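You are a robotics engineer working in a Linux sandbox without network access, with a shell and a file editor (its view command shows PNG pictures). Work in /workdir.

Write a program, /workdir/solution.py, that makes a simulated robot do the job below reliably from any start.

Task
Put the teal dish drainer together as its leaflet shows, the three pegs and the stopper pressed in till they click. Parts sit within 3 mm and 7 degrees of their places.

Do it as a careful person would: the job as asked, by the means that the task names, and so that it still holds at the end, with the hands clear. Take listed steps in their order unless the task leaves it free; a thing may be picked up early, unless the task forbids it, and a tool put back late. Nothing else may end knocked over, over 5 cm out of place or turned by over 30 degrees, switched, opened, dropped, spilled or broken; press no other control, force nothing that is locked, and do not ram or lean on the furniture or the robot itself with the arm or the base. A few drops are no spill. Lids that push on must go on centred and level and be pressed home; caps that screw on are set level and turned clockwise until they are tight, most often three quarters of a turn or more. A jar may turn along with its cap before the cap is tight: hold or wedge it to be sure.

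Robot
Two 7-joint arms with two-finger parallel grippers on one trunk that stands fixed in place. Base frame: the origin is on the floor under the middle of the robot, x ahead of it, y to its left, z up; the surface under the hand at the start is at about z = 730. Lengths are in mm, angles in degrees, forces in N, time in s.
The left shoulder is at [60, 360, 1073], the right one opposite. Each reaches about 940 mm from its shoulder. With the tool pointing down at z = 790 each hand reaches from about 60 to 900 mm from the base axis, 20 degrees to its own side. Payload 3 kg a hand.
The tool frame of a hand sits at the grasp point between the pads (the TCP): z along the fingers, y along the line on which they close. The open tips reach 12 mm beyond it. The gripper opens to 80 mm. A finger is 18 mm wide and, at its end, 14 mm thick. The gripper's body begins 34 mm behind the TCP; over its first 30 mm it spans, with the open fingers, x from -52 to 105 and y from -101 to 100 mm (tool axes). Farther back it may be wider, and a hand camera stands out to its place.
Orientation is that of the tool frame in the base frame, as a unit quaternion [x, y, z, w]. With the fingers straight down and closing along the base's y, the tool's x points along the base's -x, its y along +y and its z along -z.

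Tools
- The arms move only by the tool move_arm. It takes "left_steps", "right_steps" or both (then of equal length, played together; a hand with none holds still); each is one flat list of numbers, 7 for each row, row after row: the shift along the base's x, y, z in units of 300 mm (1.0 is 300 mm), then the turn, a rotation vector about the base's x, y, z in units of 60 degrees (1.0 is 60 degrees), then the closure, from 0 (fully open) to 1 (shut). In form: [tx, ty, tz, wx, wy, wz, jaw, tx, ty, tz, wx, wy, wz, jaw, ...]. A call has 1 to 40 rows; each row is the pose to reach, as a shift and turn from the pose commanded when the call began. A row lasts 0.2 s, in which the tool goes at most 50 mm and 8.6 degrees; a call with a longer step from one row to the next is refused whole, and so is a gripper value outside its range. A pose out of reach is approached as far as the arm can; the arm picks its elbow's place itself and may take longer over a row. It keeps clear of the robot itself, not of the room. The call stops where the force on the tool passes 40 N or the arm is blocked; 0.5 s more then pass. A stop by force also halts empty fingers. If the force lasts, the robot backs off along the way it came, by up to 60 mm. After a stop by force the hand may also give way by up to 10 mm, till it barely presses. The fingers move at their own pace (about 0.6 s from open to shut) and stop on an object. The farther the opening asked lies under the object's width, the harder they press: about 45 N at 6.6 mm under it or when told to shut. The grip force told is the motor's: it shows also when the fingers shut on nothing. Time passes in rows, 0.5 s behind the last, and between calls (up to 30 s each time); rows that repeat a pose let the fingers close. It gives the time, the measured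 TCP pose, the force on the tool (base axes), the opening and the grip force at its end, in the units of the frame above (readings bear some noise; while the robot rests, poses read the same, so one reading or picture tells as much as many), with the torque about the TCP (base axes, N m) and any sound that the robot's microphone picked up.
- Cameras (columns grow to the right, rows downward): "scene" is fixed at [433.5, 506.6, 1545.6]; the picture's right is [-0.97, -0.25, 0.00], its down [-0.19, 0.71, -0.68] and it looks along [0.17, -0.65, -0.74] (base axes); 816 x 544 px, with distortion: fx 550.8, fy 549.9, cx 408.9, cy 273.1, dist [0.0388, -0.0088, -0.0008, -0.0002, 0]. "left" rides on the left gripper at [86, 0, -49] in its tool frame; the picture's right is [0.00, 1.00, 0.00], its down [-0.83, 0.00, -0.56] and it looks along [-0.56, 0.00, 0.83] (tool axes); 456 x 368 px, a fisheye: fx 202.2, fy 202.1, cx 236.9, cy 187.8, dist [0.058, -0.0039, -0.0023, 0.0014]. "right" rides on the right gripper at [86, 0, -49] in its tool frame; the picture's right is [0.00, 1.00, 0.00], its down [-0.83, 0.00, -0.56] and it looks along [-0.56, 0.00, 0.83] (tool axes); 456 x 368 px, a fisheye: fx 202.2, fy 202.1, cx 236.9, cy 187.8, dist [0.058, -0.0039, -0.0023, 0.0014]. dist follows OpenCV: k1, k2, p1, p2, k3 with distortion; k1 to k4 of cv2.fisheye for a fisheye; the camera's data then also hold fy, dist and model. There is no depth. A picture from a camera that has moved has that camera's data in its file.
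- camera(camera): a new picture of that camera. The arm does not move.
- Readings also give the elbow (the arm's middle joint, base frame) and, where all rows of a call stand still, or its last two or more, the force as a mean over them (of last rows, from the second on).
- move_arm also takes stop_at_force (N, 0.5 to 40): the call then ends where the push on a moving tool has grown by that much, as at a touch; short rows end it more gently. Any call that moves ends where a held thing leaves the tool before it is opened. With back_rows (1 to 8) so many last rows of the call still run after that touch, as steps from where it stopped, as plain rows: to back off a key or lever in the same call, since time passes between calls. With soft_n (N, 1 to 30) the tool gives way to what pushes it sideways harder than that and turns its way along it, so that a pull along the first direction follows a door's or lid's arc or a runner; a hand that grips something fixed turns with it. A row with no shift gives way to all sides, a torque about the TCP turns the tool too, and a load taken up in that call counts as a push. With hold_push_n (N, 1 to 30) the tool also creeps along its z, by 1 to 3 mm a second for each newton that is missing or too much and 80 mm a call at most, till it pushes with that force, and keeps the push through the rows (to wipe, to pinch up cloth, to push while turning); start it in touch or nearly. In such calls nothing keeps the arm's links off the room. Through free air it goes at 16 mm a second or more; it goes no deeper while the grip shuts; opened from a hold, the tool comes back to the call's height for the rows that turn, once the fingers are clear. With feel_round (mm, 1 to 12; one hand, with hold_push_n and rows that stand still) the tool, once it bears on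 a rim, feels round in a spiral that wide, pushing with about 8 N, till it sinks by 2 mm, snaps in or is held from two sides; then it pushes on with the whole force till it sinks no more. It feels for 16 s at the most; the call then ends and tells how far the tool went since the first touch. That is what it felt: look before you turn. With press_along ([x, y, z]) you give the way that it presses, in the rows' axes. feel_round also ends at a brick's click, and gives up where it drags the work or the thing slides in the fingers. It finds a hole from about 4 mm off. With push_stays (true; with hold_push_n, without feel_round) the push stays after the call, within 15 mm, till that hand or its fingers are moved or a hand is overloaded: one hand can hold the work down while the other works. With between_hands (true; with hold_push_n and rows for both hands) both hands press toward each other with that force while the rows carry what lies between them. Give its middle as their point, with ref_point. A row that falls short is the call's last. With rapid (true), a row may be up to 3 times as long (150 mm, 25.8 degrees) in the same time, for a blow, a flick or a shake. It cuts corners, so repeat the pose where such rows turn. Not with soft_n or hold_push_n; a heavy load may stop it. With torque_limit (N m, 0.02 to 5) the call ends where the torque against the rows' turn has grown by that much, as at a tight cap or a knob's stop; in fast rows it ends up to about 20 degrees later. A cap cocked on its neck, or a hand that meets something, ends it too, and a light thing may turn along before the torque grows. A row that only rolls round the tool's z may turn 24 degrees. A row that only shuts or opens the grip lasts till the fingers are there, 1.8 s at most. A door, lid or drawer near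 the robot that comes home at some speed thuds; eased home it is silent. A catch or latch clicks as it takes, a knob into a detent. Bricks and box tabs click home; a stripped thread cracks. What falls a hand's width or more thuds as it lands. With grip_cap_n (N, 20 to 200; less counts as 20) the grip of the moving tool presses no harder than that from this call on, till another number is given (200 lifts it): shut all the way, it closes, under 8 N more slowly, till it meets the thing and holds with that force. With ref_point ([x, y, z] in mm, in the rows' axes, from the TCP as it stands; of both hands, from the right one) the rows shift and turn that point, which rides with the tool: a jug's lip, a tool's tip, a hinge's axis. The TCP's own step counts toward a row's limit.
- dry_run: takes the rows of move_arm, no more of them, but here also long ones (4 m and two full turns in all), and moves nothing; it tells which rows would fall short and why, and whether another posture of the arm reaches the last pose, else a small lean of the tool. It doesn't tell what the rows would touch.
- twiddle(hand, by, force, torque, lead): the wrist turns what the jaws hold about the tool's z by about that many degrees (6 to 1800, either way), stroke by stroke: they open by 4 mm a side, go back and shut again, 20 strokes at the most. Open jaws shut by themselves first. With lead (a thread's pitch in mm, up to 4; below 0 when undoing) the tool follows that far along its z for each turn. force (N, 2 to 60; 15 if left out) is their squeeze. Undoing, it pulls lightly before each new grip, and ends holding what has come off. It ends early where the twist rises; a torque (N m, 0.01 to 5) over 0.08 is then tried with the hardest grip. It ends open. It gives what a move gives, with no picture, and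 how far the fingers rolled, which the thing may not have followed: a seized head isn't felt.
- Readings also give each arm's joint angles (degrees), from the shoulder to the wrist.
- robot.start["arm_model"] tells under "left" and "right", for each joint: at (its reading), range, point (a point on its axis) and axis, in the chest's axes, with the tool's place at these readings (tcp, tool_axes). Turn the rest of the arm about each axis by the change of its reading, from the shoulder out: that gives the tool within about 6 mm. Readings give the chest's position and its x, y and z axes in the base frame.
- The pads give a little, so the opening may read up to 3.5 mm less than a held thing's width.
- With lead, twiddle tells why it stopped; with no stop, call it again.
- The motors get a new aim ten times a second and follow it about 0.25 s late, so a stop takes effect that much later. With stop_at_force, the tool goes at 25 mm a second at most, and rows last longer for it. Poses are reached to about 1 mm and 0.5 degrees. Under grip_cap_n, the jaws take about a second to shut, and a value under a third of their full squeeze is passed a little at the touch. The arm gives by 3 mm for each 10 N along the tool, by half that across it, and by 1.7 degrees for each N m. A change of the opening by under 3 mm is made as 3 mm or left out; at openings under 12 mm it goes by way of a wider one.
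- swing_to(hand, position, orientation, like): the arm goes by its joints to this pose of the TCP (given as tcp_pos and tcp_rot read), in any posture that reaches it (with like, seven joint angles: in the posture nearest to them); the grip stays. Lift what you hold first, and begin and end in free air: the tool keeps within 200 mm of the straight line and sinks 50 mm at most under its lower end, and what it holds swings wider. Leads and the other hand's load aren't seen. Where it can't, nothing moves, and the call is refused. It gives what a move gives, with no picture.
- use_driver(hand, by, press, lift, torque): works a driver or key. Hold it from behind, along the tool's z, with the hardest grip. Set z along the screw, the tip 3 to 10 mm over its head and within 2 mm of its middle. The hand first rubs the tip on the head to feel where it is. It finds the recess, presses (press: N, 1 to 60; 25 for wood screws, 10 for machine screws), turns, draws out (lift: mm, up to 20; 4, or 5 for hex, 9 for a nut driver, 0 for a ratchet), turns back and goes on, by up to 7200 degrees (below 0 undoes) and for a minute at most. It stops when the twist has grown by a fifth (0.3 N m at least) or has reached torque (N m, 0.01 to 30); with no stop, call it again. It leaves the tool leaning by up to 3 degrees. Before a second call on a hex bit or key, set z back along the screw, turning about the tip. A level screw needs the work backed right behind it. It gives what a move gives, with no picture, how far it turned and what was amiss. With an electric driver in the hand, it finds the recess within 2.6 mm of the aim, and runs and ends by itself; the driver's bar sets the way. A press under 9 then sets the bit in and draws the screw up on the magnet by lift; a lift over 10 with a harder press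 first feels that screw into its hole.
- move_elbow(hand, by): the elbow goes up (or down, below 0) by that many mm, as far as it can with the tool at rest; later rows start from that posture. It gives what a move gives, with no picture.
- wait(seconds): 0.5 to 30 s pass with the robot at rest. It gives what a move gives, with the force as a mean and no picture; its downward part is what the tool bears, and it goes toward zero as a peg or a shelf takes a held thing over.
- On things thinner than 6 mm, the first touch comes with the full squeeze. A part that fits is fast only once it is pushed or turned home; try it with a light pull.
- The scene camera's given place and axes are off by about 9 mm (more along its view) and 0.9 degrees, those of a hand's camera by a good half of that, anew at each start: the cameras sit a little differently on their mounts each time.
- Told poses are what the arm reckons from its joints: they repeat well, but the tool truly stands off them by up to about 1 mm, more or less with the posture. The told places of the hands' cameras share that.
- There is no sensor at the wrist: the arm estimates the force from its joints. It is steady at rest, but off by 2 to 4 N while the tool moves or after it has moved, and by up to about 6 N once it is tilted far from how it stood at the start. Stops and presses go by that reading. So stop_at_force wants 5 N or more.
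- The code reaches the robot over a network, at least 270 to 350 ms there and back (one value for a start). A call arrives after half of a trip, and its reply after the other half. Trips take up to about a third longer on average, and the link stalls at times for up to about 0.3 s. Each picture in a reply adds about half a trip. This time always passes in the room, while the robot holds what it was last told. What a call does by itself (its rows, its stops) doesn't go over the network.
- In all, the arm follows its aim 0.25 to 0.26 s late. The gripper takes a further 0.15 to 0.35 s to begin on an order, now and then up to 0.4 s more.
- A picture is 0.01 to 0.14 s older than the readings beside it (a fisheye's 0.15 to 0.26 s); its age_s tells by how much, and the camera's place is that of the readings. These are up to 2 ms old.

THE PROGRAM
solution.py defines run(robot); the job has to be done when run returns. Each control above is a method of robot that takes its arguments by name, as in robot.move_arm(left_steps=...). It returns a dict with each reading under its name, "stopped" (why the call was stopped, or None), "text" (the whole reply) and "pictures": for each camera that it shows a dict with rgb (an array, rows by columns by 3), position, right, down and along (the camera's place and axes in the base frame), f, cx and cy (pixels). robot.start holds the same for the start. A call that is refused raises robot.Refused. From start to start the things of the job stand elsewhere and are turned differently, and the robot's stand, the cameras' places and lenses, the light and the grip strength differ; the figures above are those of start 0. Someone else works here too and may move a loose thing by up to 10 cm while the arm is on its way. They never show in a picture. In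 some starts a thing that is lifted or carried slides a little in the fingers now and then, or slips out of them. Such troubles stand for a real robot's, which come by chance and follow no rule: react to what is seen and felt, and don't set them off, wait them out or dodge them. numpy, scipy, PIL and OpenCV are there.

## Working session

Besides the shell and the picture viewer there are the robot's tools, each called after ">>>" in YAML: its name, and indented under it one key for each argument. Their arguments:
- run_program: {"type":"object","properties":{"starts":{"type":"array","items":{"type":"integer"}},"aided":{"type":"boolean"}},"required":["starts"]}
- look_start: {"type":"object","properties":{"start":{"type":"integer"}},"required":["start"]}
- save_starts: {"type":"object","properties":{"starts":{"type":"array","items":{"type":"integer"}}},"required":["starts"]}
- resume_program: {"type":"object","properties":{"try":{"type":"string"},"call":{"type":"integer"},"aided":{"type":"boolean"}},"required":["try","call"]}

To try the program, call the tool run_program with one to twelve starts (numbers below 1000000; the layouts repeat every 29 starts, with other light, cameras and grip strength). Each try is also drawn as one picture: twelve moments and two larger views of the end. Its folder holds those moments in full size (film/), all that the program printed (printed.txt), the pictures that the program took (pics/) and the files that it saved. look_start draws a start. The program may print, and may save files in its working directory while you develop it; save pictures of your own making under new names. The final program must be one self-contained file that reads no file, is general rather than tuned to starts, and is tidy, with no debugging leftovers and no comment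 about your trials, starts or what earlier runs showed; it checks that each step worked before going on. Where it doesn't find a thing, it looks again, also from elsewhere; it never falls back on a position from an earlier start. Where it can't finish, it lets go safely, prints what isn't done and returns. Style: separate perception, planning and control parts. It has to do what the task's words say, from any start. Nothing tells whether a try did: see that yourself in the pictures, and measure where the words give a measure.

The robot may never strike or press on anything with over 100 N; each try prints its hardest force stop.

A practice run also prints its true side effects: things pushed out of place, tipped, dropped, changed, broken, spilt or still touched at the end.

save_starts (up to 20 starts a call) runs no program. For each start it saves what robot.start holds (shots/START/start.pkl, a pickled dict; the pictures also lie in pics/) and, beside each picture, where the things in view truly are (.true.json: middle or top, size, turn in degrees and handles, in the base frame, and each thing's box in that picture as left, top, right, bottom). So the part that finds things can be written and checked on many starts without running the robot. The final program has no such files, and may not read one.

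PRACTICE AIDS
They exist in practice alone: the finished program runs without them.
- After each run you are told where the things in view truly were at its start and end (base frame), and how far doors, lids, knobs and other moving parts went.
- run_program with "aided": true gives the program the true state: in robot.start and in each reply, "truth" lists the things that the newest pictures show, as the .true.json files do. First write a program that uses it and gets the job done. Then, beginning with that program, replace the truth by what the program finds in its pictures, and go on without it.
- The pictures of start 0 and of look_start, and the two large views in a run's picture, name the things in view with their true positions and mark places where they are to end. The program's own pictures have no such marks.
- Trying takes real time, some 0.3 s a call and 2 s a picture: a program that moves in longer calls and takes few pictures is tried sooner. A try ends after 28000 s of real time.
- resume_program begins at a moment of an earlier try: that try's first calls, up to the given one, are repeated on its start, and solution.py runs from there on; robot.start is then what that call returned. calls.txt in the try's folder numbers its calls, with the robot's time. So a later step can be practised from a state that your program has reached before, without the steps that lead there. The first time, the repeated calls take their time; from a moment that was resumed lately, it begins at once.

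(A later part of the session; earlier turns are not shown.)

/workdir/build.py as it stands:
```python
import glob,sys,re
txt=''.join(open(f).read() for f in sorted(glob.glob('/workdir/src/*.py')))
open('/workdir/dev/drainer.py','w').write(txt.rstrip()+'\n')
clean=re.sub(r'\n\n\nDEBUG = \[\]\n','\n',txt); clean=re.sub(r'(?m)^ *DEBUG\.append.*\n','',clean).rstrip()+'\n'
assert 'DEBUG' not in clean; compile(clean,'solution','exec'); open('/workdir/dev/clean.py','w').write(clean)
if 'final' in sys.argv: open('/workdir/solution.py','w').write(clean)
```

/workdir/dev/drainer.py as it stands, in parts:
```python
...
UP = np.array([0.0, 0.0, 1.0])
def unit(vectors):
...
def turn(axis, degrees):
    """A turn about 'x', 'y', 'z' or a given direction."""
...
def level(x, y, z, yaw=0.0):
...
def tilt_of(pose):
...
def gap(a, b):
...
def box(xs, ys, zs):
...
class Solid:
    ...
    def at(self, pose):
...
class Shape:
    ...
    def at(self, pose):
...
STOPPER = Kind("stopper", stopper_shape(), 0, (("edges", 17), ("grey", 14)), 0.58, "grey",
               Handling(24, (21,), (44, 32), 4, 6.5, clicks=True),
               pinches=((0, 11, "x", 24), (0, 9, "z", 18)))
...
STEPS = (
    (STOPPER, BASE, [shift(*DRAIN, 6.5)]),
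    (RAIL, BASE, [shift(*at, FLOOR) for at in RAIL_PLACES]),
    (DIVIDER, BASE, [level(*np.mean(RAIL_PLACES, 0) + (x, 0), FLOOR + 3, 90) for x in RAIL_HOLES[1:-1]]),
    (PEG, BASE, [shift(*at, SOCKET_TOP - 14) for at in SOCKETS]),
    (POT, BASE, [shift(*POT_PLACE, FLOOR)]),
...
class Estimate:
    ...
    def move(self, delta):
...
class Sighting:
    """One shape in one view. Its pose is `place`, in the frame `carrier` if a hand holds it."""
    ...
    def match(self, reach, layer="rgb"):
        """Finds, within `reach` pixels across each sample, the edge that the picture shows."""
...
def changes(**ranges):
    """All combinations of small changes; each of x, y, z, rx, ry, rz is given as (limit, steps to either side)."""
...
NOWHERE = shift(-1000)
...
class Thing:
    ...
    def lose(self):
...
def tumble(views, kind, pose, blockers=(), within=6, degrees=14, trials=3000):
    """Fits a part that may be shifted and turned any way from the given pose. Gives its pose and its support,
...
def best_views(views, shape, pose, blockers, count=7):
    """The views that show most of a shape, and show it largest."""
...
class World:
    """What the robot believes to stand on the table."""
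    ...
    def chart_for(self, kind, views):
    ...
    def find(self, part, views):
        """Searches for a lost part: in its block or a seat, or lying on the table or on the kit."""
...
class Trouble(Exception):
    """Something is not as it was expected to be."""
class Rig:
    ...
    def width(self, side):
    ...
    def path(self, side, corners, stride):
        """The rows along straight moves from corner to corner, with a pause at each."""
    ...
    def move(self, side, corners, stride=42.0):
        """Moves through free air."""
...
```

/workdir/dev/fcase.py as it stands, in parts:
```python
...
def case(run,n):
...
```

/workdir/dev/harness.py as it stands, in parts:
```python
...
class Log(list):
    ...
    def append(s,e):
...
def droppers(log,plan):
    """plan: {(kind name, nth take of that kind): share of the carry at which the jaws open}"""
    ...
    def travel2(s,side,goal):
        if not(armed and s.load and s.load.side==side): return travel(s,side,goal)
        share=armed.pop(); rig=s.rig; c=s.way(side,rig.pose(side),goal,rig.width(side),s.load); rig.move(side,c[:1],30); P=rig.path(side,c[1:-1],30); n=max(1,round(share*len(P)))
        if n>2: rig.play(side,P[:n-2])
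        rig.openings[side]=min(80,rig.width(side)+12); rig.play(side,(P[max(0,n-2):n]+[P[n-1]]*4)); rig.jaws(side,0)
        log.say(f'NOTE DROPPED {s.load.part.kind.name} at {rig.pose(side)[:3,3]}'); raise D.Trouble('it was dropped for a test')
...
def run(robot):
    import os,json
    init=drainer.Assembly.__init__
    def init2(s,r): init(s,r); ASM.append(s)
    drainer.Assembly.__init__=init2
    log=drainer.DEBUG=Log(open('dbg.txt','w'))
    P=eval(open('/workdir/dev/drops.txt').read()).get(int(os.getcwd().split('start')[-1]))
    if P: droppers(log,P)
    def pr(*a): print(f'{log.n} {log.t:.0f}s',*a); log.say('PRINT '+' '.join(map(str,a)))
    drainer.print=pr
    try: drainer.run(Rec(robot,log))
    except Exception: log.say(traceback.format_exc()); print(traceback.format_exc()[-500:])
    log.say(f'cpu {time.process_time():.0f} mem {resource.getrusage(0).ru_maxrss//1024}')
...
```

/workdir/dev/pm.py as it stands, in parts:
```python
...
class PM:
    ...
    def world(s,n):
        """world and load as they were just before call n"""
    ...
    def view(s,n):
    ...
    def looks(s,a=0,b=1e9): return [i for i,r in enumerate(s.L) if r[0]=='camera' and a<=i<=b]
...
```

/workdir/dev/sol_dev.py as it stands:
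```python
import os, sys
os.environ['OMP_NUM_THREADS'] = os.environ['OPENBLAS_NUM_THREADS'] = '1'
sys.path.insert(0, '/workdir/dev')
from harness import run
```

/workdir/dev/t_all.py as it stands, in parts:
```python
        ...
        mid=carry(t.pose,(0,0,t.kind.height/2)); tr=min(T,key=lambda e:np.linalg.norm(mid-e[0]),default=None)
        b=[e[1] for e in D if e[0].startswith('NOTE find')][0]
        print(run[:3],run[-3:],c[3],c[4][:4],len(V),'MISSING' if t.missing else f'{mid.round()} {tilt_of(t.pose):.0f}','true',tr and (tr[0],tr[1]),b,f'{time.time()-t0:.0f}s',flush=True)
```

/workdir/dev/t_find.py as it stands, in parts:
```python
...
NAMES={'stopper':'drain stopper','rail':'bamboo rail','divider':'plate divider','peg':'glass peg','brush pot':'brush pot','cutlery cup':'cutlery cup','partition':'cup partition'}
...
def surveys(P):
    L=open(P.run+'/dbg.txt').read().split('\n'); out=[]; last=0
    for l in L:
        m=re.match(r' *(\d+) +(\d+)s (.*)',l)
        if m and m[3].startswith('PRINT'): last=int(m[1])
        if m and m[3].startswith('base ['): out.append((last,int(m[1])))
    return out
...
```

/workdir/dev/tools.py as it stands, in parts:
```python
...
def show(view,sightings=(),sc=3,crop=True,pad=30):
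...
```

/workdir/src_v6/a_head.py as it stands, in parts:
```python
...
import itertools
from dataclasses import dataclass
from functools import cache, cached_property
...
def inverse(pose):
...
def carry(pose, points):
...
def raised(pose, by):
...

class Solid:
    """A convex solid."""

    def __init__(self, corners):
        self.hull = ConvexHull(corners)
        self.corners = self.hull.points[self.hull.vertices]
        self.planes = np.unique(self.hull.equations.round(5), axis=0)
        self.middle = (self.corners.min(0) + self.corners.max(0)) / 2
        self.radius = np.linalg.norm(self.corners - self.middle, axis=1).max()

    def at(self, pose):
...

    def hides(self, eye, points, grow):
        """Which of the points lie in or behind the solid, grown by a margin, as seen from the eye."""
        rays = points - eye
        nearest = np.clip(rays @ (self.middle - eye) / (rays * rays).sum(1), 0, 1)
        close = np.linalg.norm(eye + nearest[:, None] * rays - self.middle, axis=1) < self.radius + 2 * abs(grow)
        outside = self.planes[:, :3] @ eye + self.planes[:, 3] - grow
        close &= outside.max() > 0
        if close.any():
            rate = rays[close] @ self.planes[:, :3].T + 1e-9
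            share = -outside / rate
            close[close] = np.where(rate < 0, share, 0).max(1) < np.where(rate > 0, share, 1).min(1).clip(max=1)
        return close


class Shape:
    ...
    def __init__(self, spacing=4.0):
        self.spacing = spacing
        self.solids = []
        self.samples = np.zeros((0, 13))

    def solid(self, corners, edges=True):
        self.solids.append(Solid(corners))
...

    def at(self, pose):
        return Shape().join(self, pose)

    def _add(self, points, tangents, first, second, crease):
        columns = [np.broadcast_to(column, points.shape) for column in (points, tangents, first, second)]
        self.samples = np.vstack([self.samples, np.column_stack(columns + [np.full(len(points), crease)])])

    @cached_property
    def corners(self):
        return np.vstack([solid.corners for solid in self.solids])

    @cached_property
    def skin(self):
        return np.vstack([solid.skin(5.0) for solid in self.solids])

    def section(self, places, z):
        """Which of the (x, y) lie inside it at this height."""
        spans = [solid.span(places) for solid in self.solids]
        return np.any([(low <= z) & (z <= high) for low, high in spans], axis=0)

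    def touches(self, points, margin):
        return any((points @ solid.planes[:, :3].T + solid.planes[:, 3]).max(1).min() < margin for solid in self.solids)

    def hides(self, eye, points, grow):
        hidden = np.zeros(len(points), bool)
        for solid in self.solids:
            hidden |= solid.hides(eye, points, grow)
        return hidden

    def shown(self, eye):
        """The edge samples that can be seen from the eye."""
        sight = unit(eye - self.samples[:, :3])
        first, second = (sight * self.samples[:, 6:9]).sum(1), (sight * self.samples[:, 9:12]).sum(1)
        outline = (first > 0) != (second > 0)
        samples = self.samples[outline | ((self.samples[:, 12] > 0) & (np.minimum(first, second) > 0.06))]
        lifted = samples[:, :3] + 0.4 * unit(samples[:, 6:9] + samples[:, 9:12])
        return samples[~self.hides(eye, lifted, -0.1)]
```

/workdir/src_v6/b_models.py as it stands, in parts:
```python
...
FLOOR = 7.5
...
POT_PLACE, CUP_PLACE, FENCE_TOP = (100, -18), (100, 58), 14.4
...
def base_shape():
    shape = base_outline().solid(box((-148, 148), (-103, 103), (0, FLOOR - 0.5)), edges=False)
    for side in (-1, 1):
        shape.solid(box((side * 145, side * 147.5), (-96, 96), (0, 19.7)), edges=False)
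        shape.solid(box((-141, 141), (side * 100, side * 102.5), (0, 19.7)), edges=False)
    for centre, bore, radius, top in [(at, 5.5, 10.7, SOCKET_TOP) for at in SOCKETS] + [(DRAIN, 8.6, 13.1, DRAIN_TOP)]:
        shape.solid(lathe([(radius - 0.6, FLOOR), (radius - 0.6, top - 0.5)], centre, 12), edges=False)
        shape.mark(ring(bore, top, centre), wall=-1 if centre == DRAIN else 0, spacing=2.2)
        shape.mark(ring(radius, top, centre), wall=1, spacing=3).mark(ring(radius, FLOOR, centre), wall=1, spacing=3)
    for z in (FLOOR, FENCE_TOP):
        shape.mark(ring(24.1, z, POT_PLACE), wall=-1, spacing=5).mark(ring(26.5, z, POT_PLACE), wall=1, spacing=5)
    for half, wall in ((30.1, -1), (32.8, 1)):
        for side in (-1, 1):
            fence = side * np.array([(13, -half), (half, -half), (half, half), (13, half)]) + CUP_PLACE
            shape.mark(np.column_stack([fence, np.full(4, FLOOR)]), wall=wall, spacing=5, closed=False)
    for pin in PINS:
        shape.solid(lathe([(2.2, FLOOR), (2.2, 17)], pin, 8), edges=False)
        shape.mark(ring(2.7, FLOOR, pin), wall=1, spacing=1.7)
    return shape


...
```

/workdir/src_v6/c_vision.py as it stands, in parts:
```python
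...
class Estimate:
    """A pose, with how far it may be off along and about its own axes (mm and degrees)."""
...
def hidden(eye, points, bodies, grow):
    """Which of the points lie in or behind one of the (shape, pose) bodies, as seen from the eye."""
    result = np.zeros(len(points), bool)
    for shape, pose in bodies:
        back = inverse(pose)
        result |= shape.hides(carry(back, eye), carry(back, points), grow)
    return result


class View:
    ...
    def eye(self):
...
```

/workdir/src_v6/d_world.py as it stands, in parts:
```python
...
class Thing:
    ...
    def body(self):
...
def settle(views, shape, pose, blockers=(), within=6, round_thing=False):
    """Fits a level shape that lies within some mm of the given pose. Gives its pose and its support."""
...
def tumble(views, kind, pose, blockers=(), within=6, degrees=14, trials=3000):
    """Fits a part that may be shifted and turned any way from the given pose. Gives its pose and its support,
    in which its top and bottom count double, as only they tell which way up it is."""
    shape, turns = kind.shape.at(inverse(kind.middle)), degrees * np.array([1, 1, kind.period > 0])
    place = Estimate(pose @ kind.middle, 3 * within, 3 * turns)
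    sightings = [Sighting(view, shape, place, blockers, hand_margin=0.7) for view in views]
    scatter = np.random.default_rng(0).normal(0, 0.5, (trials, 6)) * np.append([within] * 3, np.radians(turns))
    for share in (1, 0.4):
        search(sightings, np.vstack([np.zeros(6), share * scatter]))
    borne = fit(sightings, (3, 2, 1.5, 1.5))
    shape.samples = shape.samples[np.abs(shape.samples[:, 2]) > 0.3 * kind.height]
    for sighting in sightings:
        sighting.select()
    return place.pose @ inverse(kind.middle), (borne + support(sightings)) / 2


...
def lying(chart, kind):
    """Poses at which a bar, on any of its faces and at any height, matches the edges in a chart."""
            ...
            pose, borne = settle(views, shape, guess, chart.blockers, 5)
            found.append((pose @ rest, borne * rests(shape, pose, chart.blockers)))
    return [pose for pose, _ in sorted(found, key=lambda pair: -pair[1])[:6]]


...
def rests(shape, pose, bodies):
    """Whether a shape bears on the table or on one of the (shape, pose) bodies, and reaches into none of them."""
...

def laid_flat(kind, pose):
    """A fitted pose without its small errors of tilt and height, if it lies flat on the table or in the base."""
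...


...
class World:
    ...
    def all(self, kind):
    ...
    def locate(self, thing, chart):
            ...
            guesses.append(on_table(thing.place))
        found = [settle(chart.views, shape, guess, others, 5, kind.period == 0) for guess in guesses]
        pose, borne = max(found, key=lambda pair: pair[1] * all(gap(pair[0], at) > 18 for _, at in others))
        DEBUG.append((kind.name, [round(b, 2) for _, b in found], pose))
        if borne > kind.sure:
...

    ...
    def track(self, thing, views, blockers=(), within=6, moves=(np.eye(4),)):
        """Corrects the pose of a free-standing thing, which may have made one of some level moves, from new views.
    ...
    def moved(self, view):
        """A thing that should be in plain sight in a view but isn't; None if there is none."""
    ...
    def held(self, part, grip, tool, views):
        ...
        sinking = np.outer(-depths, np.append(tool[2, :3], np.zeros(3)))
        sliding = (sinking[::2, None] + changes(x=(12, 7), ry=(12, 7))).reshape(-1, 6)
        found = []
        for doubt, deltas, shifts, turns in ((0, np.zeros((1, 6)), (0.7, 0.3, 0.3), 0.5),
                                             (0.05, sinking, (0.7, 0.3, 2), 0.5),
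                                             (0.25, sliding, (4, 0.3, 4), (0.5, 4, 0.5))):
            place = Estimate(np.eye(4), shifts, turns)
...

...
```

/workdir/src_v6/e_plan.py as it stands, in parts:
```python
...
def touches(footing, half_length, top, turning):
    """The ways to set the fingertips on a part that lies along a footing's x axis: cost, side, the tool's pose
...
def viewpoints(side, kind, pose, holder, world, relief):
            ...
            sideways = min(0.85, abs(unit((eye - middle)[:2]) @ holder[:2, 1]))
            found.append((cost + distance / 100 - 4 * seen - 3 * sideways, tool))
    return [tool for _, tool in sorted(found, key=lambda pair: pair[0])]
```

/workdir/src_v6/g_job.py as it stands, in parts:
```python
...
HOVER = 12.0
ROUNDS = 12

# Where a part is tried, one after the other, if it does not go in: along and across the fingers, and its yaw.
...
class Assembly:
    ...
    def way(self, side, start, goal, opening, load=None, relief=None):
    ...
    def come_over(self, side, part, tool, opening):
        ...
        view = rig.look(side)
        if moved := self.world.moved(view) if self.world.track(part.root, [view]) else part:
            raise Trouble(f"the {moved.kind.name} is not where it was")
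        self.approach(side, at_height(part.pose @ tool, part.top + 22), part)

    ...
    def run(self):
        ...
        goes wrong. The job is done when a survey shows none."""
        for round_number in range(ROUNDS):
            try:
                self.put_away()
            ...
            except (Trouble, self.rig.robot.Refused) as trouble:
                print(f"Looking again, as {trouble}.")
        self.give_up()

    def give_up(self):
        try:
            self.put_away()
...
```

```bash
cd /workdir && export OMP_NUM_THREADS=1 && python3 build.py && (./py dev/t_all.py all 024 025 027 > /tmp/find_base.txt 2>&1 &) ; sleep 5; python3 - <<'EOF'
import re
def sub(f,a,b,c=1):
    p='/workdir/src/'+f; t=open(p).read(); assert t.count(a)==c,(f,a,t.count(a)); open(p,'w').write(t.replace(a,b))
sub('a_head.py','''class Solid:
    """A convex solid."""
''','''def ball_around(points):
    middle = (points.min(0) + points.max(0)) / 2
    return middle, np.linalg.norm(points - middle, axis=1).max()


def pass_within(rays, centre, radius):
    """Which of the stretches from the origin come within a radius of a centre."""
    along, squares = rays @ centre, np.einsum("ni,ni->n", rays, rays)
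    nearest = np.clip(along / squares, 0, 1)
    return centre @ centre - nearest * (2 * along - nearest * squares) < radius ** 2


class Solid:
    """A convex solid."""
''')
sub('a_head.py','''        self.middle = (self.corners.min(0) + self.corners.max(0)) / 2
        self.radius = np.linalg.norm(self.corners - self.middle, axis=1).max()
''','''        self.middle, self.radius = ball_around(self.corners)
''')
sub('a_head.py','''    def hides(self, eye, points, grow):
        """Which of the points lie in or behind the solid, grown by a margin, as seen from the eye."""
        rays = points - eye
        nearest = np.clip(rays @ (self.middle - eye) / (rays * rays).sum(1), 0, 1)
        close = np.linalg.norm(eye + nearest[:, None] * rays - self.middle, axis=1) < self.radius + 2 * abs(grow)
        outside = self.planes[:, :3] @ eye + self.planes[:, 3] - grow
        close &= outside.max() > 0
        if close.any():
''','''    def stops(self, eye, rays, grow):
        """Which of the rays from the eye end in or behind the solid, grown by a margin."""
        outside = self.planes[:, :3] @ eye + self.planes[:, 3] - grow
        close = pass_within(rays, self.middle - eye, self.radius + 2 * abs(grow)) & (outside.max() > 0)
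        if close.any():
''')
sub('a_head.py','''    @cached_property
    def skin(self):
''','''    @cached_property
    def ball(self):
        return ball_around(self.corners)

    @cached_property
    def skin(self):
''')
sub('a_head.py','''        return any((points @ solid.planes[:, :3].T + solid.planes[:, 3]).max(1).min() < margin for solid in self.solids)

    def hides(self, eye, points, grow):
        hidden = np.zeros(len(points), bool)
        for solid in self.solids:
            hidden |= solid.hides(eye, points, grow)
        return hidden
''','''        for solid in self.solids:
            near = points[np.linalg.norm(points - solid.middle, axis=1) < solid.radius + 2 * abs(margin)]
            if ((near @ solid.planes[:, :3].T + solid.planes[:, 3]).max(1) < margin).any():
                return True
        return False

    def stops(self, eye, rays, grow):
        """Which of the rays from the eye end in or behind the shape, grown by a margin."""
        close = pass_within(rays, self.ball[0] - eye, self.ball[1] + 2 * abs(grow))
        if close.any():
            rays = rays[close]
            close[close] = np.any([solid.stops(eye, rays, grow) for solid in self.solids], axis=0)
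        return close
''')
sub('a_head.py','''        return samples[~self.hides(eye, lifted, -0.1)]
''','''        return samples[~self.stops(eye, (lifted - eye) * (3 if self.silhouette_only else 1), -0.1)]
''')
sub('a_head.py','''        self.samples = np.zeros((0, 13))
''','''        self.samples = np.zeros((0, 13))
        self.silhouette_only = False    # whether an outline fails to show against the shape itself
''')
sub('c_vision.py','''    result = np.zeros(len(points), bool)
    for shape, pose in bodies:
        back = inverse(pose)
        result |= shape.hides(carry(back, eye), carry(back, points), grow)
''','''    rays, result = points - eye, np.zeros(len(points), bool)
    for shape, pose in bodies:
        result |= shape.stops((eye - pose[:3, 3]) @ pose[:3, :3], rays @ pose[:3, :3], grow)
''')
sub('d_world.py','''    place = Estimate(pose @ kind.middle, 3 * within, 3 * turns)
''','''    shape.silhouette_only = kind is STOPPER
    place = Estimate(pose @ kind.middle, 3 * within, 3 * turns)
''')
sub('d_world.py','borne * rests(shape, pose, chart.blockers)','borne * rests(kind.shape, pose @ rest, chart.blockers)')
EOF
grep -n "hides\|BASE_OUTLINE" src/*.py
```

```text
src/b_models.py:209:BASE_OUTLINE, PLAIN_CUP, RIBS = base_outline(), cup_shape(), rib_shape()
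src/d_world.py:285:    fit([Sighting(view, BASE_OUTLINE, place, hand_margin=8) for view in views], (20, 12, 8, 4), "teal")
```

```bash
cd /workdir && export OMP_NUM_THREADS=1 && cat > dev/ed.py <<'EOF'
def sub(f,a,b,c=1):
    p='/workdir/src/'+f; t=open(p).read(); assert t.count(a)==c,(f,a,t.count(a)); open(p,'w').write(t.replace(a,b))
EOF
./py - <<'EOF'
from ed import sub
sub('a_head.py','''        close = pass_within(rays, self.ball[0] - eye, self.ball[1] + 2 * abs(grow))
''','''        if not self.solids:
            return np.zeros(len(rays), bool)
        close = pass_within(rays, self.ball[0] - eye, self.ball[1] + 2 * abs(grow))
''')
EOF
python3 build.py && timeout 550 ./py dev/t_all.py stopper 024 025 027; echo; cat /tmp/find_base.txt
```

```text
024 150 98 stop 18 [486.  51. 739.] 180 true ((486.0, 51.0, 739.0), 180) [0.09, 0.6] 20s
024 150 147 stop 18 [486.  51. 740.] 176 true ((486.0, 51.0, 739.0), 180) [0.09, 0.81] 11s
024 150 349 stop 18 MISSING true ((354.0, -209.0, 739.0), 180) [0.08, 0.47] 17s
024 154 147 stop 18 [497. -48. 751.] 4 true ((498.0, -48.0, 752.0), 0) [0.72] 14s
024 169 125 stop 18 [ 513. -126.  749.] 44 true ((514.0, -126.0, 749.0), 43) [0.32, 0.75] 19s
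024 172 164 stop 18 [ 613. -216.  747.] 0 true ((613.0, -216.0, 747.0), 0) [0.87, 0.85, 0.76] 15s
027 236 164 stop 36 [462. -46. 752.] 123 true ((461.0, -46.0, 751.0), 125) [0.79] 26s
027 236 264 stop 30 [463.   3. 748.] 15 true ((463.0, 0.0, 752.0), 122) [0.65] 25s
027 236 382 stop 30 [461. -20. 751.] 139 true ((461.0, -20.0, 753.0), 140) [0.74, 0.74, 0.77] 24s
027 236 656 stop 29 [462. -22. 752.] 133 true ((462.0, -22.0, 754.0), 135) [0.76, 0.75, 0.76] 23s
027 236 781 stop 31 [462. -22. 752.] 130 true ((462.0, -22.0, 753.0), 128) [0.69, 0.69, 0.76] 23s

024 150 98 stop 18 [486.  50. 740.] 172 true ((486.0, 51.0, 739.0), 180) [0.1, 0.54] 49s
024 150 147 stop 18 [486.  51. 739.] 180 true ((486.0, 51.0, 739.0), 180) [0.1, 0.7] 27s
024 150 349 stop 18 MISSING true ((354.0, -209.0, 739.0), 180) [0.1, 0.45] 42s
024 154 147 stop 18 [497. -48. 751.] 2 true ((498.0, -48.0, 752.0), 0) [0.71] 38s
024 154 314 divi 18 [615. 239. 747.] 110 true ((615.0, 239.0, 747.0), 110) [0.1, 0.09, 0.09, 0.67] 61s
```

```bash
cd /workdir && export OMP_NUM_THREADS=1 && cat > /tmp/a.py <<'EOF'
from fcase import *
from tools import show,tile
W,V,t,T=case('027_start236',264); drainer.DEBUG=D=[]; t.lose(); W.find(t,V)
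print([e[1] for e in D if e[0]=='cands'])
ch=W.chart_for(t.kind,V); wrong=t.pose; t.lose(); ch=W.chart_for(t.kind,V)
near=best_views(V,STOPPER.shape,wrong,ch.blockers)
best=[]
for yaw in range(0,360,30):
    g=level(463,0,752,yaw)@turn('x',122)@inverse(STOPPER.middle)
    p,b=tumble(near,STOPPER,g,ch.blockers,within=2,degrees=5,trials=500); best.append((b,p)); print(yaw,round(b,2),(p@STOPPER.middle)[:3,3].round(),round(tilt_of(p)),rests(STOPPER.shape,p,ch.blockers))
true=max(best,key=lambda x:x[0])[1]
sh=STOPPER.shape.at(np.eye(4)); sh.silhouette_only=True
ims=[]
for p in (wrong,true):
    row=[cv2.resize(show(v,[Sighting(v,sh,Estimate(p),ch.blockers,hand_margin=.7)],5,pad=25),(170,170)) for v in near]
    ims.append(np.hstack(row))
cv2.imwrite('v/a.png',np.vstack(ims))
EOF
./py /tmp/a.py
```

```text
[[(array([462.,   5., 739.]), 15, 0.65), (array([462.,   5., 740.]), 15, 0.65), (array([465.,   4., 739.]), 10, 0.64), (array([465.,  -8., 756.]), 117, 0.58), (array([467.,  -1., 763.]), 159, 0.56), (array([466.,   5., 739.]), 16, 0.56), (array([466.,   6., 739.]), 23, 0.58), (array([465.,  -8., 757.]), 121, 0.61), (array([466.,  -1., 762.]), 159, 0.52), (array([466.,   1., 762.]), 164, 0.49), (array([461.,   2., 762.]), 171, 0.48)]]
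0 0.46 [464.   5. 752.] 119 True
30 0.58 [462.   3. 752.] 139 True
60 0.56 [462.   4. 752.] 131 True
90 0.51 [461.   3. 752.] 116 True
120 0.51 [461.   2. 751.] 118 True
150 0.42 [462.   1. 752.] 124 True
180 0.65 [464.   0. 752.] 122 True
210 0.65 [464.   1. 752.] 118 True
240 0.5 [465.   2. 751.] 122 True
270 0.43 [466.   3. 752.] 125 True
300 0.45 [465.   3. 751.] 119 True
330 0.45 [463.   3. 753.] 105 True
```

View /workdir/v/a.png

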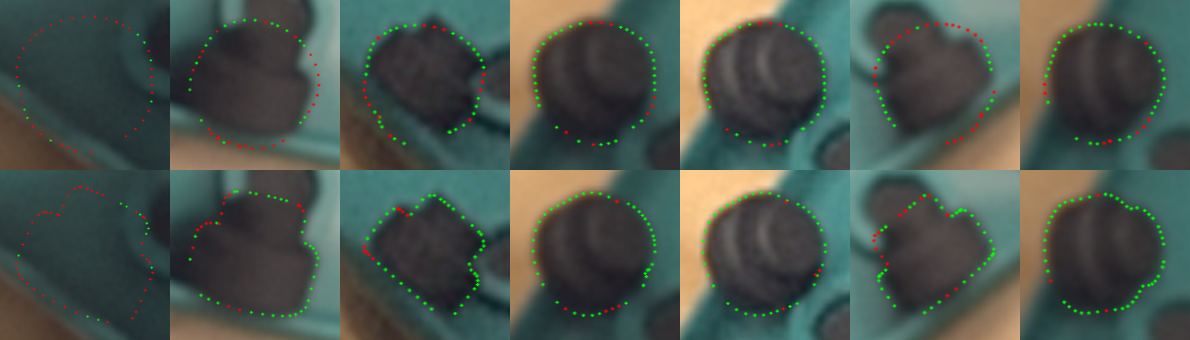

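```bash
cd /workdir && export OMP_NUM_THREADS=1 && cat > dev/fcase.py <<'EOF'
"""cases for World.find: every recorded call of find with its views, world and truth"""
from t_find import *
def cases(run):
    P=PM(run); L=open(P.run+'/dbg.txt').read().split('\n'); last=0; first=None; begin=0
    for l in L:
        m=re.match(r' *(\d+) +(\d+)s (.*)',l)
        if not m: continue
        if m[3].startswith('base ['): last=int(m[1]); first=first or last
        if m[3].startswith('NOTE find'): yield P,first,last,int(m[1]),m[3][10:m[3].index(' [')]
def load(P,first,last,n,name):
    W,_=P.world(n); W.scenery=ndimage.binary_dilation(P.world(first+1)[0].clutter>0,iterations=6)
    ns=P.looks(0,last)[-18:]
    while ns[1]-ns[0]>5 or ns[2]-ns[1]>5 or ns[3]-ns[2]>5: ns=ns[1:]
    ns=ns+P.looks(last+1,n); V=[P.view(k) for k in ns]
    T={(tuple(x['centre']),x['tilt'],x['yaw']) for k in ns for x in P.L[k][2].get('truth') or [] if x['name']==NAMES[name]}
    part=[t for t in W.things if t.kind.name==name and (t.place is NOWHERE or t.stray)]
    return W,V,part[0] if part else None,T
def case(run,n):
    return load(*[c for c in cases(run) if c[3]==n][0])
EOF
./py - <<'EOF'
from fcase import *
c=[c for c in cases('027_start236') if c[3]==264][0]; P=c[0]; print(c[1:],P.looks(150,264))
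EOF
./py /tmp/a.py; cat /tmp/find_base.txt | tail -n +6
```

```text
(42, 218, 264, 'stopper') [152, 157, 160, 163, 169, 179, 181, 183, 185, 188, 190, 192, 194, 197, 199, 201, 203, 207, 209, 211, 213, 215, 221, 224, 227, 232, 235, 238, 243, 247, 250, 253, 258, 262]
[[(array([465.,  -8., 756.]), 121, 0.74), (array([462.,   5., 740.]), 16, 0.7), (array([465.,  -8., 756.]), 120, 0.7), (array([465.,  -8., 756.]), 116, 0.69), (array([467.,   4., 741.]), 18, 0.62), (array([463.,   6., 739.]), 18, 0.6), (array([465.,  -8., 757.]), 121, 0.74), (array([465.,  -8., 757.]), 123, 0.71), (array([466.,   6., 739.]), 19, 0.68), (array([465.,   1., 762.]), 167, 0.54), (array([464.,  10., 742.]), 44, 0.49)]]
0 0.54 [463.   4. 752.] 127 True
30 0.62 [462.   3. 752.] 145 True
60 0.61 [462.   3. 753.] 138 True
90 0.57 [461.   2. 751.] 117 True
120 0.53 [461.   2. 752.] 116 True
150 0.5 [462.   1. 753.] 130 True
180 0.72 [464.  -0. 752.] 122 True
210 0.73 [464.  -0. 752.] 121 True
240 0.58 [465.   1. 752.] 128 True
270 0.51 [465.   2. 752.] 123 True
300 0.54 [465.   3. 752.] 121 True
330 0.59 [464.   3. 753.] 137 True
024 161 593 part 18 [ 706. -287.  732.] 90 true ((706.0, -286.0, 731.0), 90) [0.07, 0.68] 36s
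024 161 634 part 18 [ 705. -287.  732.] 90 true ((706.0, -286.0, 731.0), 90) [0.03, 0.78] 21s
```

```bash
cd /workdir && export OMP_NUM_THREADS=1 && cat > /tmp/a.py <<'EOF'
from fcase import *
from tools import show,tile
W,V,t,T=case('027_start236',264); print(T); drainer.DEBUG=D=[]; t.lose(); W.find(t,V)
wrong=t.pose; t.lose(); ch=W.chart_for(t.kind,V)
near=best_views(V,STOPPER.shape,wrong,ch.blockers,14)
for v in near:
    d=v.eye-wrong[:3,3]; print(round(np.linalg.norm(d)),round(np.degrees(np.arctan2(d[1],d[0]))),round(np.degrees(np.arcsin(unit(d)[2]))),end=' | ')
g=level(463,0,752,195)@turn('x',122)@inverse(STOPPER.middle)
true,b=tumble(near,STOPPER,g,ch.blockers,within=2,degrees=5,trials=500); print(b, tumble(near,STOPPER,wrong,ch.blockers,within=1,degrees=2,trials=5)[1])
sh=STOPPER.shape.at(np.eye(4)); sh.silhouette_only=True
ims=[]
for p in (wrong,true):
    row=[cv2.resize(show(v,[Sighting(v,sh,Estimate(p),ch.blockers,hand_margin=.7)],5,pad=25),(110,110)) for v in near[:11]]
    ims.append(np.hstack(row))
cv2.imwrite('v/a.png',np.vstack(ims))
EOF
./py /tmp/a.py
```

```text
{((463.0, 0.0, 752.0), 122, -166.0)}
167 66 71 | 177 62 61 | 201 -140 74 | 200 -56 60 | 202 -126 42 | 203 -129 39 | 209 131 68 | 225 -48 62 | 228 -45 61 | 213 149 48 | 214 64 54 | 209 -153 48 | 292 -60 33 | 274 8 39 | 0.7483355192255507 0.7506987275465538
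```

View /workdir/v/a.png

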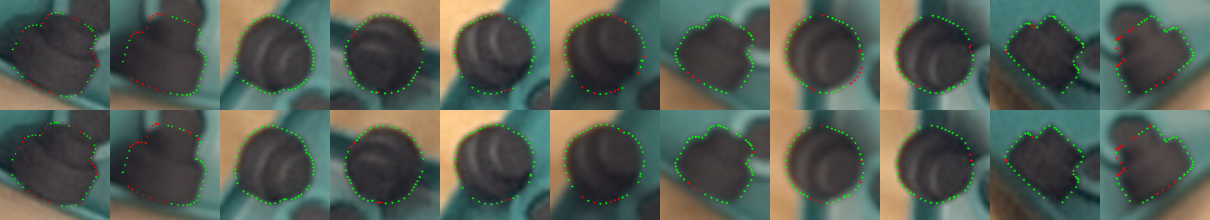

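```bash
cd /workdir && export OMP_NUM_THREADS=1 && python3 - <<'EOF'
import re,glob,collections
rows=[]
for f in sorted(glob.glob('/workdir/runs/02[57]*/dbg.txt')):
    A=[]; kind=''
    for l in open(f):
        m=re.match(r' *(\d+) +(\d+)s (.*)',l)
        if not m: continue
        r=m[3]
        if r.startswith('plan'): kind=r[7:10]
        if r.startswith('dheld'):
            A.append(r)
            if len(A)==3:
                v=[float(x.split()[1]) for x in A]; rows.append((f[14:26],m[1],kind,v,A[2][11:])); A=[]
print(len(rows))
import numpy as np
for k in sorted({r[2] for r in rows}):
    d=np.array([r[3][2]-max(r[3][0],r[3][1]-.05) for r in rows if r[2]==k]); print(k,len(d),np.quantile(d,[.5,.9,.97,1]).round(2))
for r in rows:
    if r[3][2]-max(r[3][0],r[3][1]-.05)>.055: print(*r[:4],re.sub(' +',' ',r[4]))
EOF
```

```text
415
RES 23 [0.01 0.04 0.07 0.1 ]
bru 16 [0.   0.01 0.01 0.01]
cut 28 [0.   0.01 0.01 0.02]
div 202 [0.   0.01 0.03 0.04]
par 43 [0.01 0.09 0.1  0.18]
peg 45 [0.01 0.02 0.05 0.1 ]
rai 36 [0.   0.01 0.01 0.01]
sto 22 [-0.03  0.05  0.13  0.13]
027_start215 412 peg [0.44, 0.65, 0.67] [ 4.4 0.4 11.9] [-0.1 -0.6 0. ]
027_start220 356 peg [0.55, 0.75, 0.8] -1.4 0.3 17.4] [-0.6 2.7 0. ]
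027_start233 504 RES [0.53, 0.65, 0.7] -3.1 0.5 2.8] [ 0.1 1. -0. ]
027_start236 398 sto [0.23, 0.27, 0.36] [11.7 -0.3 6.9] [ 0.2 14.3 -0. ]
027_start236 672 sto [0.22, 0.31, 0.39] [10.9 -0.3 8.5] [ 0. 12. 0.]
027_start254 893 par [0.38, 0.5, 0.63] [-9.6 0.5 19.9] [ 0.8 21.2 0.6]
027_start254 902 par [0.41, 0.52, 0.57] [-2.7 0. 24.3] [ 0.9 22.7 0.7]
027_start254 911 par [0.38, 0.36, 0.44] [-1.2 0.1 18.7] [ 0.5 14.4 -0. ]
027_start254 916 par [0.4, 0.43, 0.49] [-4.5 0.3 19.6] [ 0.9 16.5 0. ]
027_start254 1272 par [0.53, 0.54, 0.63] [ 7.2 0.1 -0.7] [ 0.2 -0.1 0.4]
027_start254 1289 par [0.57, 0.6, 0.65] [4.6 0.3 1.3] [-0. 1.9 0.1]
027_start254 1295 par [0.62, 0.64, 0.71] [5.2 0.3 0.5] [ 0.1 1.4 -0. ]
027_start254 1301 par [0.57, 0.57, 0.65] [ 5. 0.2 -0. ] [-0. 0.5 -0.1]
```

```bash
cd /workdir && export OMP_NUM_THREADS=1 && ./py - <<'EOF'
from ed import sub
sub('d_world.py','''        found = [settle(chart.views, shape, guess, others, 5, kind.period == 0) for guess in guesses]
        pose, borne = max(found, key=lambda pair: pair[1] * all(gap(pair[0], at) > 18 for _, at in others))
''','''        found = [settle(chart.views, shape, guess, others, 5, kind.period == 0) for guess in guesses]
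        pose, borne = max(((pose, borne * vacant(pose, others)) for pose, borne in found), key=lambda pair: pair[1])
''')
sub('d_world.py','''def laid_flat(kind, pose):''','''def vacant(pose, bodies):
    """Whether none of the (shape, pose) bodies takes up a place on the table."""
    return not any(gap(pose, at) < 18 or body.touches(carry(inverse(at) @ pose, [3 * UP]), 0) for body, at in bodies)


def laid_flat(kind, pose):''')
sub('d_world.py','changes(x=(12, 7), ry=(12, 7))','changes(x=(12, 7), ry=(18, 9))')
sub('d_world.py','(0.05, sinking,','(0.04, sinking,')
sub('d_world.py','(0.25, sliding,','(0.07, sliding,')
sub('e_plan.py','- 3 * sideways','- 6 * sideways')
sub('g_job.py','''        if moved := self.world.moved(view) if self.world.track(part.root, [view]) else part:
            raise Trouble(f"the {moved.kind.name} is not where it was")
''','''        there = self.world.track(part.root, [view], within=2 if part.stray else 6)
        if moved := self.world.moved(view) if there else part:
            raise Trouble(f"the {moved.kind.name} is not where it was")
''')
sub('b_models.py','''    for half, wall in ((30.1, -1), (32.8, 1)):
''','''    for degrees in range(0, 360, 24):
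        stave = box((24.5, 25.8), (-5.5, 5.5), (FLOOR, FENCE_TOP - 0.5))
        shape.solid(carry(level(*POT_PLACE, 0, degrees), stave), edges=False)
    for half, wall in ((30.1, -1), (32.8, 1)):
''')
EOF
cat dev/slips.py; ./py dev/slips.py 2>&1 | tail -30; cat /tmp/find_base.txt | tail -n +8
```

```text
from tools import *
import harness,glob,os
for run in sorted(r for a in sys.argv[1:] for r in glob.glob(f'/workdir/runs/{a}*')):
    if not os.path.exists(run+'/rec.pkl'): continue
    held={}; 
    try:
      for i,(name,kw,o) in enumerate(harness.records(run)):
        if isinstance(o,str) or 'left_grip_width' not in o: continue
        for h in SIDES:
            w,f=o[h+'_grip_width'],o[h+'_finger_force']; key=h+'_steps'
            if key in kw and kw[key][6]==1 and w>1.5 and f>20: held.setdefault(h,(i,o['time_s'],np.array(o[h+'_tcp_pos']),w)); last=np.array(o[h+'_tcp_pos'])
            if h in held and key in kw and (kw[key][6]==1 and w<1.5 or 'left the tool' in str(o['stopped'])):
                a=held.pop(h); print(run[-12:],i,f'w {a[3]:.0f} after {o["time_s"]-a[1]:.0f}s from',a[2].round(),'to',np.round(o[h+'_tcp_pos']),str(o['stopped'])[:50],o.get('heard'))
            if key in kw and kw[key][6]<1: held.pop(h,None)
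    except Exception as e: print(run,e)
024 163 345 peg 18 [545.  28. 737.] 90 true ((545.0, 28.0, 737.0), 90) [0.77] 46s
024 163 398 peg 18 [531.  29. 737.] 90 true ((531.0, 29.0, 737.0), 90) [0.08, 0.1, 0.71] 45s
```

```bash
cd /workdir && export OMP_NUM_THREADS=1 && ./py - <<'EOF'
from ed import sub
sub('b_models.py','''    for degrees in range(0, 360, 24):
        stave = box((24.5, 25.8), (-5.5, 5.5), (FLOOR, FENCE_TOP - 0.5))
        shape.solid(carry(level(*POT_PLACE, 0, degrees), stave), edges=False)
''','''    staves = [(POT_PLACE, degrees, (24.5, 25.8), (-5.5, 5.5)) for degrees in range(0, 360, 24)]
    for degrees in (0, 180):
        staves += [(CUP_PLACE, degrees, (13.5, 32.3), (side * 30.6, side * 32.3)) for side in (-1, 1)]
        staves.append((CUP_PLACE, degrees, (30.6, 32.3), (-32.3, 32.3)))
    for centre, degrees, xs, ys in staves:
        shape.solid(carry(level(*centre, 0, degrees), box(xs, ys, (FLOOR, FENCE_TOP - 0.5))), edges=False)
''')
EOF
ps aux | grep t_all | head -3; ./py dev/slips.py 01[6-9] 02[2357] 2>&1 | tail -30
```

```text
agent    10350  0.0  0.0   4320  2672 ?        S    23:27   0:00 grep t_all
017_start117 58 w 22 after 14s from [ 600. -184.  750.] to [490. -85. 770.] stopped in row 2 (right hand): the held thing left None
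022_start128 55 w 22 after 12s from [ 867. -298.  753.] to [511. 112. 778.] stopped in row 14 (right hand): the held thing lef None
022_start148 262 w 5 after 2s from [774. 236. 810.] to [774. 236. 835.] stopped in row 5 (left hand): the held thing left  None
022_start151 49 w 21 after 4s from [ 880. -376.  754.] to [ 865. -371.  840.] stopped in row 4 (right hand): the held thing left None
023_start125 99 w 22 after 10s from [ 425. -232.  750.] to [503. -58. 776.] stopped in row 22 (right hand): the held thing lef None
023_start134 420 w 45 after 4s from [ 619. -328.  774.] to [ 618. -328.  889.] stopped in row 5 (right hand): the held thing left None
027_start215 144 w 5 after 2s from [722. 269. 810.] to [722. 269. 836.] stopped in row 5 (left hand): the held thing left  None
027_start233 623 w 58 after 5s from [ 367. -235.  798.] to [ 496. -148.  914.] stopped in row 10 (right hand): the held thing lef thud
027_start233 747 w 58 after 4s from [ 363. -157.  756.] to [ 368. -151.  892.] stopped in row 6 (left hand): the held thing left  None
027_start236 174 w 21 after 5s from [462. -46. 762.] to [492. -22. 947.] stopped in row 14 (left hand): the held thing left thud
027_start245 120 w 20 after 2s from [809. 278. 745.] to [810. 278. 772.] stopped in row 5 (left hand): the held thing left  None
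```

```bash
cd /workdir && export OMP_NUM_THREADS=1 && ./py - <<'EOF'
from ed import sub
sub('g_job.py','''        for round_number in range(ROUNDS):
''','''        troubles = Counter()
        for round_number in range(ROUNDS):
''')
sub('g_job.py','''                print(f"Looking again, as {trouble}.")
''','''                print(f"Looking again, as {trouble}.")
                troubles[str(trouble)] += 1
                if troubles[str(trouble)] > PATIENCE:
                    break
''')
sub('g_job.py','''ROUNDS = 12
''','''ROUNDS = 14
PATIENCE = 3        # how often the same thing may go wrong
''')
sub('a_head.py','''from dataclasses''','''from collections import Counter
from dataclasses''')
p='dev/harness.py'; t=open(p).read()
t=t.replace("rig.move(side,c[:1],30); P=rig.path(side,c[1:-1],30); n=max(1,round(share*len(P)))",
"rig.move(side,c[:1],30); P=rig.path(side,c[1:-1],30); n=max(1,round(share*len(P)))\n        if share>1: rig.move(side,c[1:-1],30); P=rig.path(side,[D.raised(c[-1],(2-share)*(c[-2]-c[-1])[2,3])],8); n=len(P)")
t=t.replace("rig=s.rig; c=s.way(side,rig.pose(side),goal,rig.width(side),s.load);","rig=s.rig; c=s.way(side,rig.pose(side),goal,rig.width(side),s.load)\n        if share<0: c=[D.raised(rig.pose(side),-share)]*3; share=0\n       ")
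t=t.replace("    if P: droppers(log,P)","    if P: droppers(log,P); drainer.STEPS=[drainer.STEPS[k] for k in P.get('steps',range(7))]; drainer.ROUNDS=P.get('rounds',7)")
open(p,'w').write(t)
EOF
sed -n '/^def droppers/,/^def run/p' dev/harness.py; python3 build.py; cat /tmp/find_base.txt | tail -n +10
```

```text
def droppers(log,plan):
    """plan: {(kind name, nth take of that kind): share of the carry at which the jaws open}"""
    import collections; D=drainer; count=collections.Counter(); take=D.Assembly.take; travel=D.Assembly.travel; armed=[]
    def take2(s,side,part,*a,**k):
        take(s,side,part,*a,**k); count[part.kind.name]+=1; armed[:]=[plan[key] for key in [(part.kind.name,count[part.kind.name])] if key in plan]
    def travel2(s,side,goal):
        if not(armed and s.load and s.load.side==side): return travel(s,side,goal)
        share=armed.pop(); rig=s.rig; c=s.way(side,rig.pose(side),goal,rig.width(side),s.load)
        if share<0: c=[D.raised(rig.pose(side),-share)]*3; share=0
        rig.move(side,c[:1],30); P=rig.path(side,c[1:-1],30); n=max(1,round(share*len(P)))
        if share>1: rig.move(side,c[1:-1],30); P=rig.path(side,[D.raised(c[-1],(2-share)*(c[-2]-c[-1])[2,3])],8); n=len(P)
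        if n>2: rig.play(side,P[:n-2])
        rig.openings[side]=min(80,rig.width(side)+12); rig.play(side,(P[max(0,n-2):n]+[P[n-1]]*4)); rig.jaws(side,0)
        log.say(f'NOTE DROPPED {s.load.part.kind.name} at {rig.pose(side)[:3,3]}'); raise D.Trouble('it was dropped for a test')
    D.Assembly.take=take2; D.Assembly.travel=travel2
def run(robot):
024 163 451 peg 18 [516.  30. 737.] 90 true ((516.0, 30.0, 737.0), 90) [0.1, 0.76] 45s
```

```bash
cd /workdir && export OMP_NUM_THREADS=1 && pkill -f t_all.py; (./py dev/t_all.py all 024_start15 024_start161 024_start163 025 027_start21 027_start23 > /tmp/f1.txt 2>&1 &) ; timeout 570 ./py dev/t_all.py all 024_start167 024_start168 024_start169 024_start17 027_start24 027_start25 > /tmp/f2.txt 2>&1; grep -hv " stop " /tmp/f1.txt /tmp/f2.txt | sed 's/\.0,/,/g; s/\.0)/)/g'
```

```text
024 154 314 divi 17 [615. 239. 747.] 110 true ((615, 239, 747), 110) [0.1, 0.09, 0.09, 0.77] 31s
024 161 593 part 16 [ 706. -287.  732.] 90 true ((706, -286, 731), 90) [0.79] 10s
024 163 345 peg 17 [545.  28. 737.] 90 true ((545, 28, 737), 90) [0.77] 23s
024 163 398 peg 17 [531.  29. 737.] 90 true ((531, 29, 737), 90) [0.08, 0.11, 0.76] 23s
024 163 451 peg 18 [516.  30. 737.] 90 true ((516, 30, 737), 90) [0.1, 0.76] 21s
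024 163 505 peg 18 [507.  31. 737.] 90 true ((507, 31, 737), 90) [0.09, 0.72] 21s
024 163 556 peg 17 [506.  32. 737.] 90 true ((506, 32, 737), 90) [0.08, 0.71] 21s
024 163 618 peg 17 [501.  32. 737.] 90 true ((501, 32, 737), 90) [0.1, 0.76] 20s
024 163 710 peg 17 [422. 178. 737.] 90 true ((422, 177, 737), 90) [0.64] 35s
024 163 773 peg 16 [418. 177. 737.] 90 true ((418, 177, 737), 90) [0.77] 40s
024 163 836 peg 17 [420. 176. 737.] 90 true ((420, 175, 737), 90) [0.09, 0.08, 0.03, 0.7] 27s
025 195 503 part 24 [684.  74. 791.] 0 true ((684, 73, 791), 0) [0.53] 11s
027 215 220 divi 26 [721. 268. 779.] 1 true ((723, 269, 778), 0) [0.08, 0.08, 0.76, 0.3] 40s
027 233 474 peg 36 [ 690. -136.  737.] 90 true ((689, -136, 737), 90) [0.07, 0.08, 0.73] 43s
027 233 733 cutl 34 [ 352. -159.  758.] 90 true ((351, -159, 759), 90) [0.06, 0.69] 44s
027 233 855 cutl 33 [ 416. -201.  758.] 90 true ((415, -202, 759), 90) [0.7] 44s
024 167 256 divi 17 [653. -16. 758.] 90 true ((653, -16, 758), 90) [0.75] 25s
024 167 310 divi 18 [652. -71. 757.] 103 true ((653, -72, 758), 103) [0.73] 22s
024 167 537 brus 18 [593. -97. 765.] 100 true ((594, -97, 764), 100) [0.26, 0.27, 0.7] 30s
024 168 493 part 17 [484. 131. 732.] 90 true ((484, 131, 731), 90) [0.76] 12s
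024 169 244 rail 17 [562.  15. 747.] 180 true ((562, 15, 746), 180) [0.89] 16s
024 169 510 peg 17 [776. -99. 777.] 0 true ((776, -99, 777), 0) [0.75] 24s
024 171 201 divi 17 [667. 241. 751.] 97 true ((668, 242, 751), 97) [0.14, 0.12, 0.1, 0.1, 0.1, 0.7] 30s
024 172 505 brus 17 [ 563. -257.  767.] 34 true ((563, -257, 767), 34) [0.05, 0.7] 35s
027 240 135 rail 19 [759.  -9. 740.] 90 true ((759, -10, 740), 90) [0.13, 0.12, 0.74] 31s
027 240 588 part 26 [639. -97. 751.] 90 true ((639, -98, 750), 90) [0.71] 28s
027 245 447 peg 37 [536. 161. 737.] 90 true ((536, 160, 737), 90) [0.07, 0.06, 0.05, 0.06, 0.73] 46s
027 248 319 divi 35 [559. -62. 794.] 22 true ((559, -63, 794), 22) [0.15, 0.72] 49s
027 248 472 divi 23 [544. -67. 782.] 6 true ((544, -67, 782), 6) [0.62, 0.52] 36s
027 248 938 divi 35 MISSING true ((516, -61, 782), 0) [0.4] 43s
027 248 1167 divi 35 MISSING true ((510, -59, 782), 0) [0.28] 45s
027 248 1392 divi 34 MISSING true ((507, -57, 782), 0) [0.08, 0.31] 43s
```

```bash
cd /workdir && pkill -f t_all.py; python3 - <<'EOF'
S={300:2.0,301:1.9,302:1.75,303:1.5,304:1.0,305:0.85,306:0.6,307:-30,308:1.97}
open('dev/drops.txt','w').write(repr({s:{'steps':[0],'rounds':7,('stopper',1):v} for s,v in S.items()}))
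EOF
cp dev/sol_dev.py solution.py
```

```text
(no output)
```

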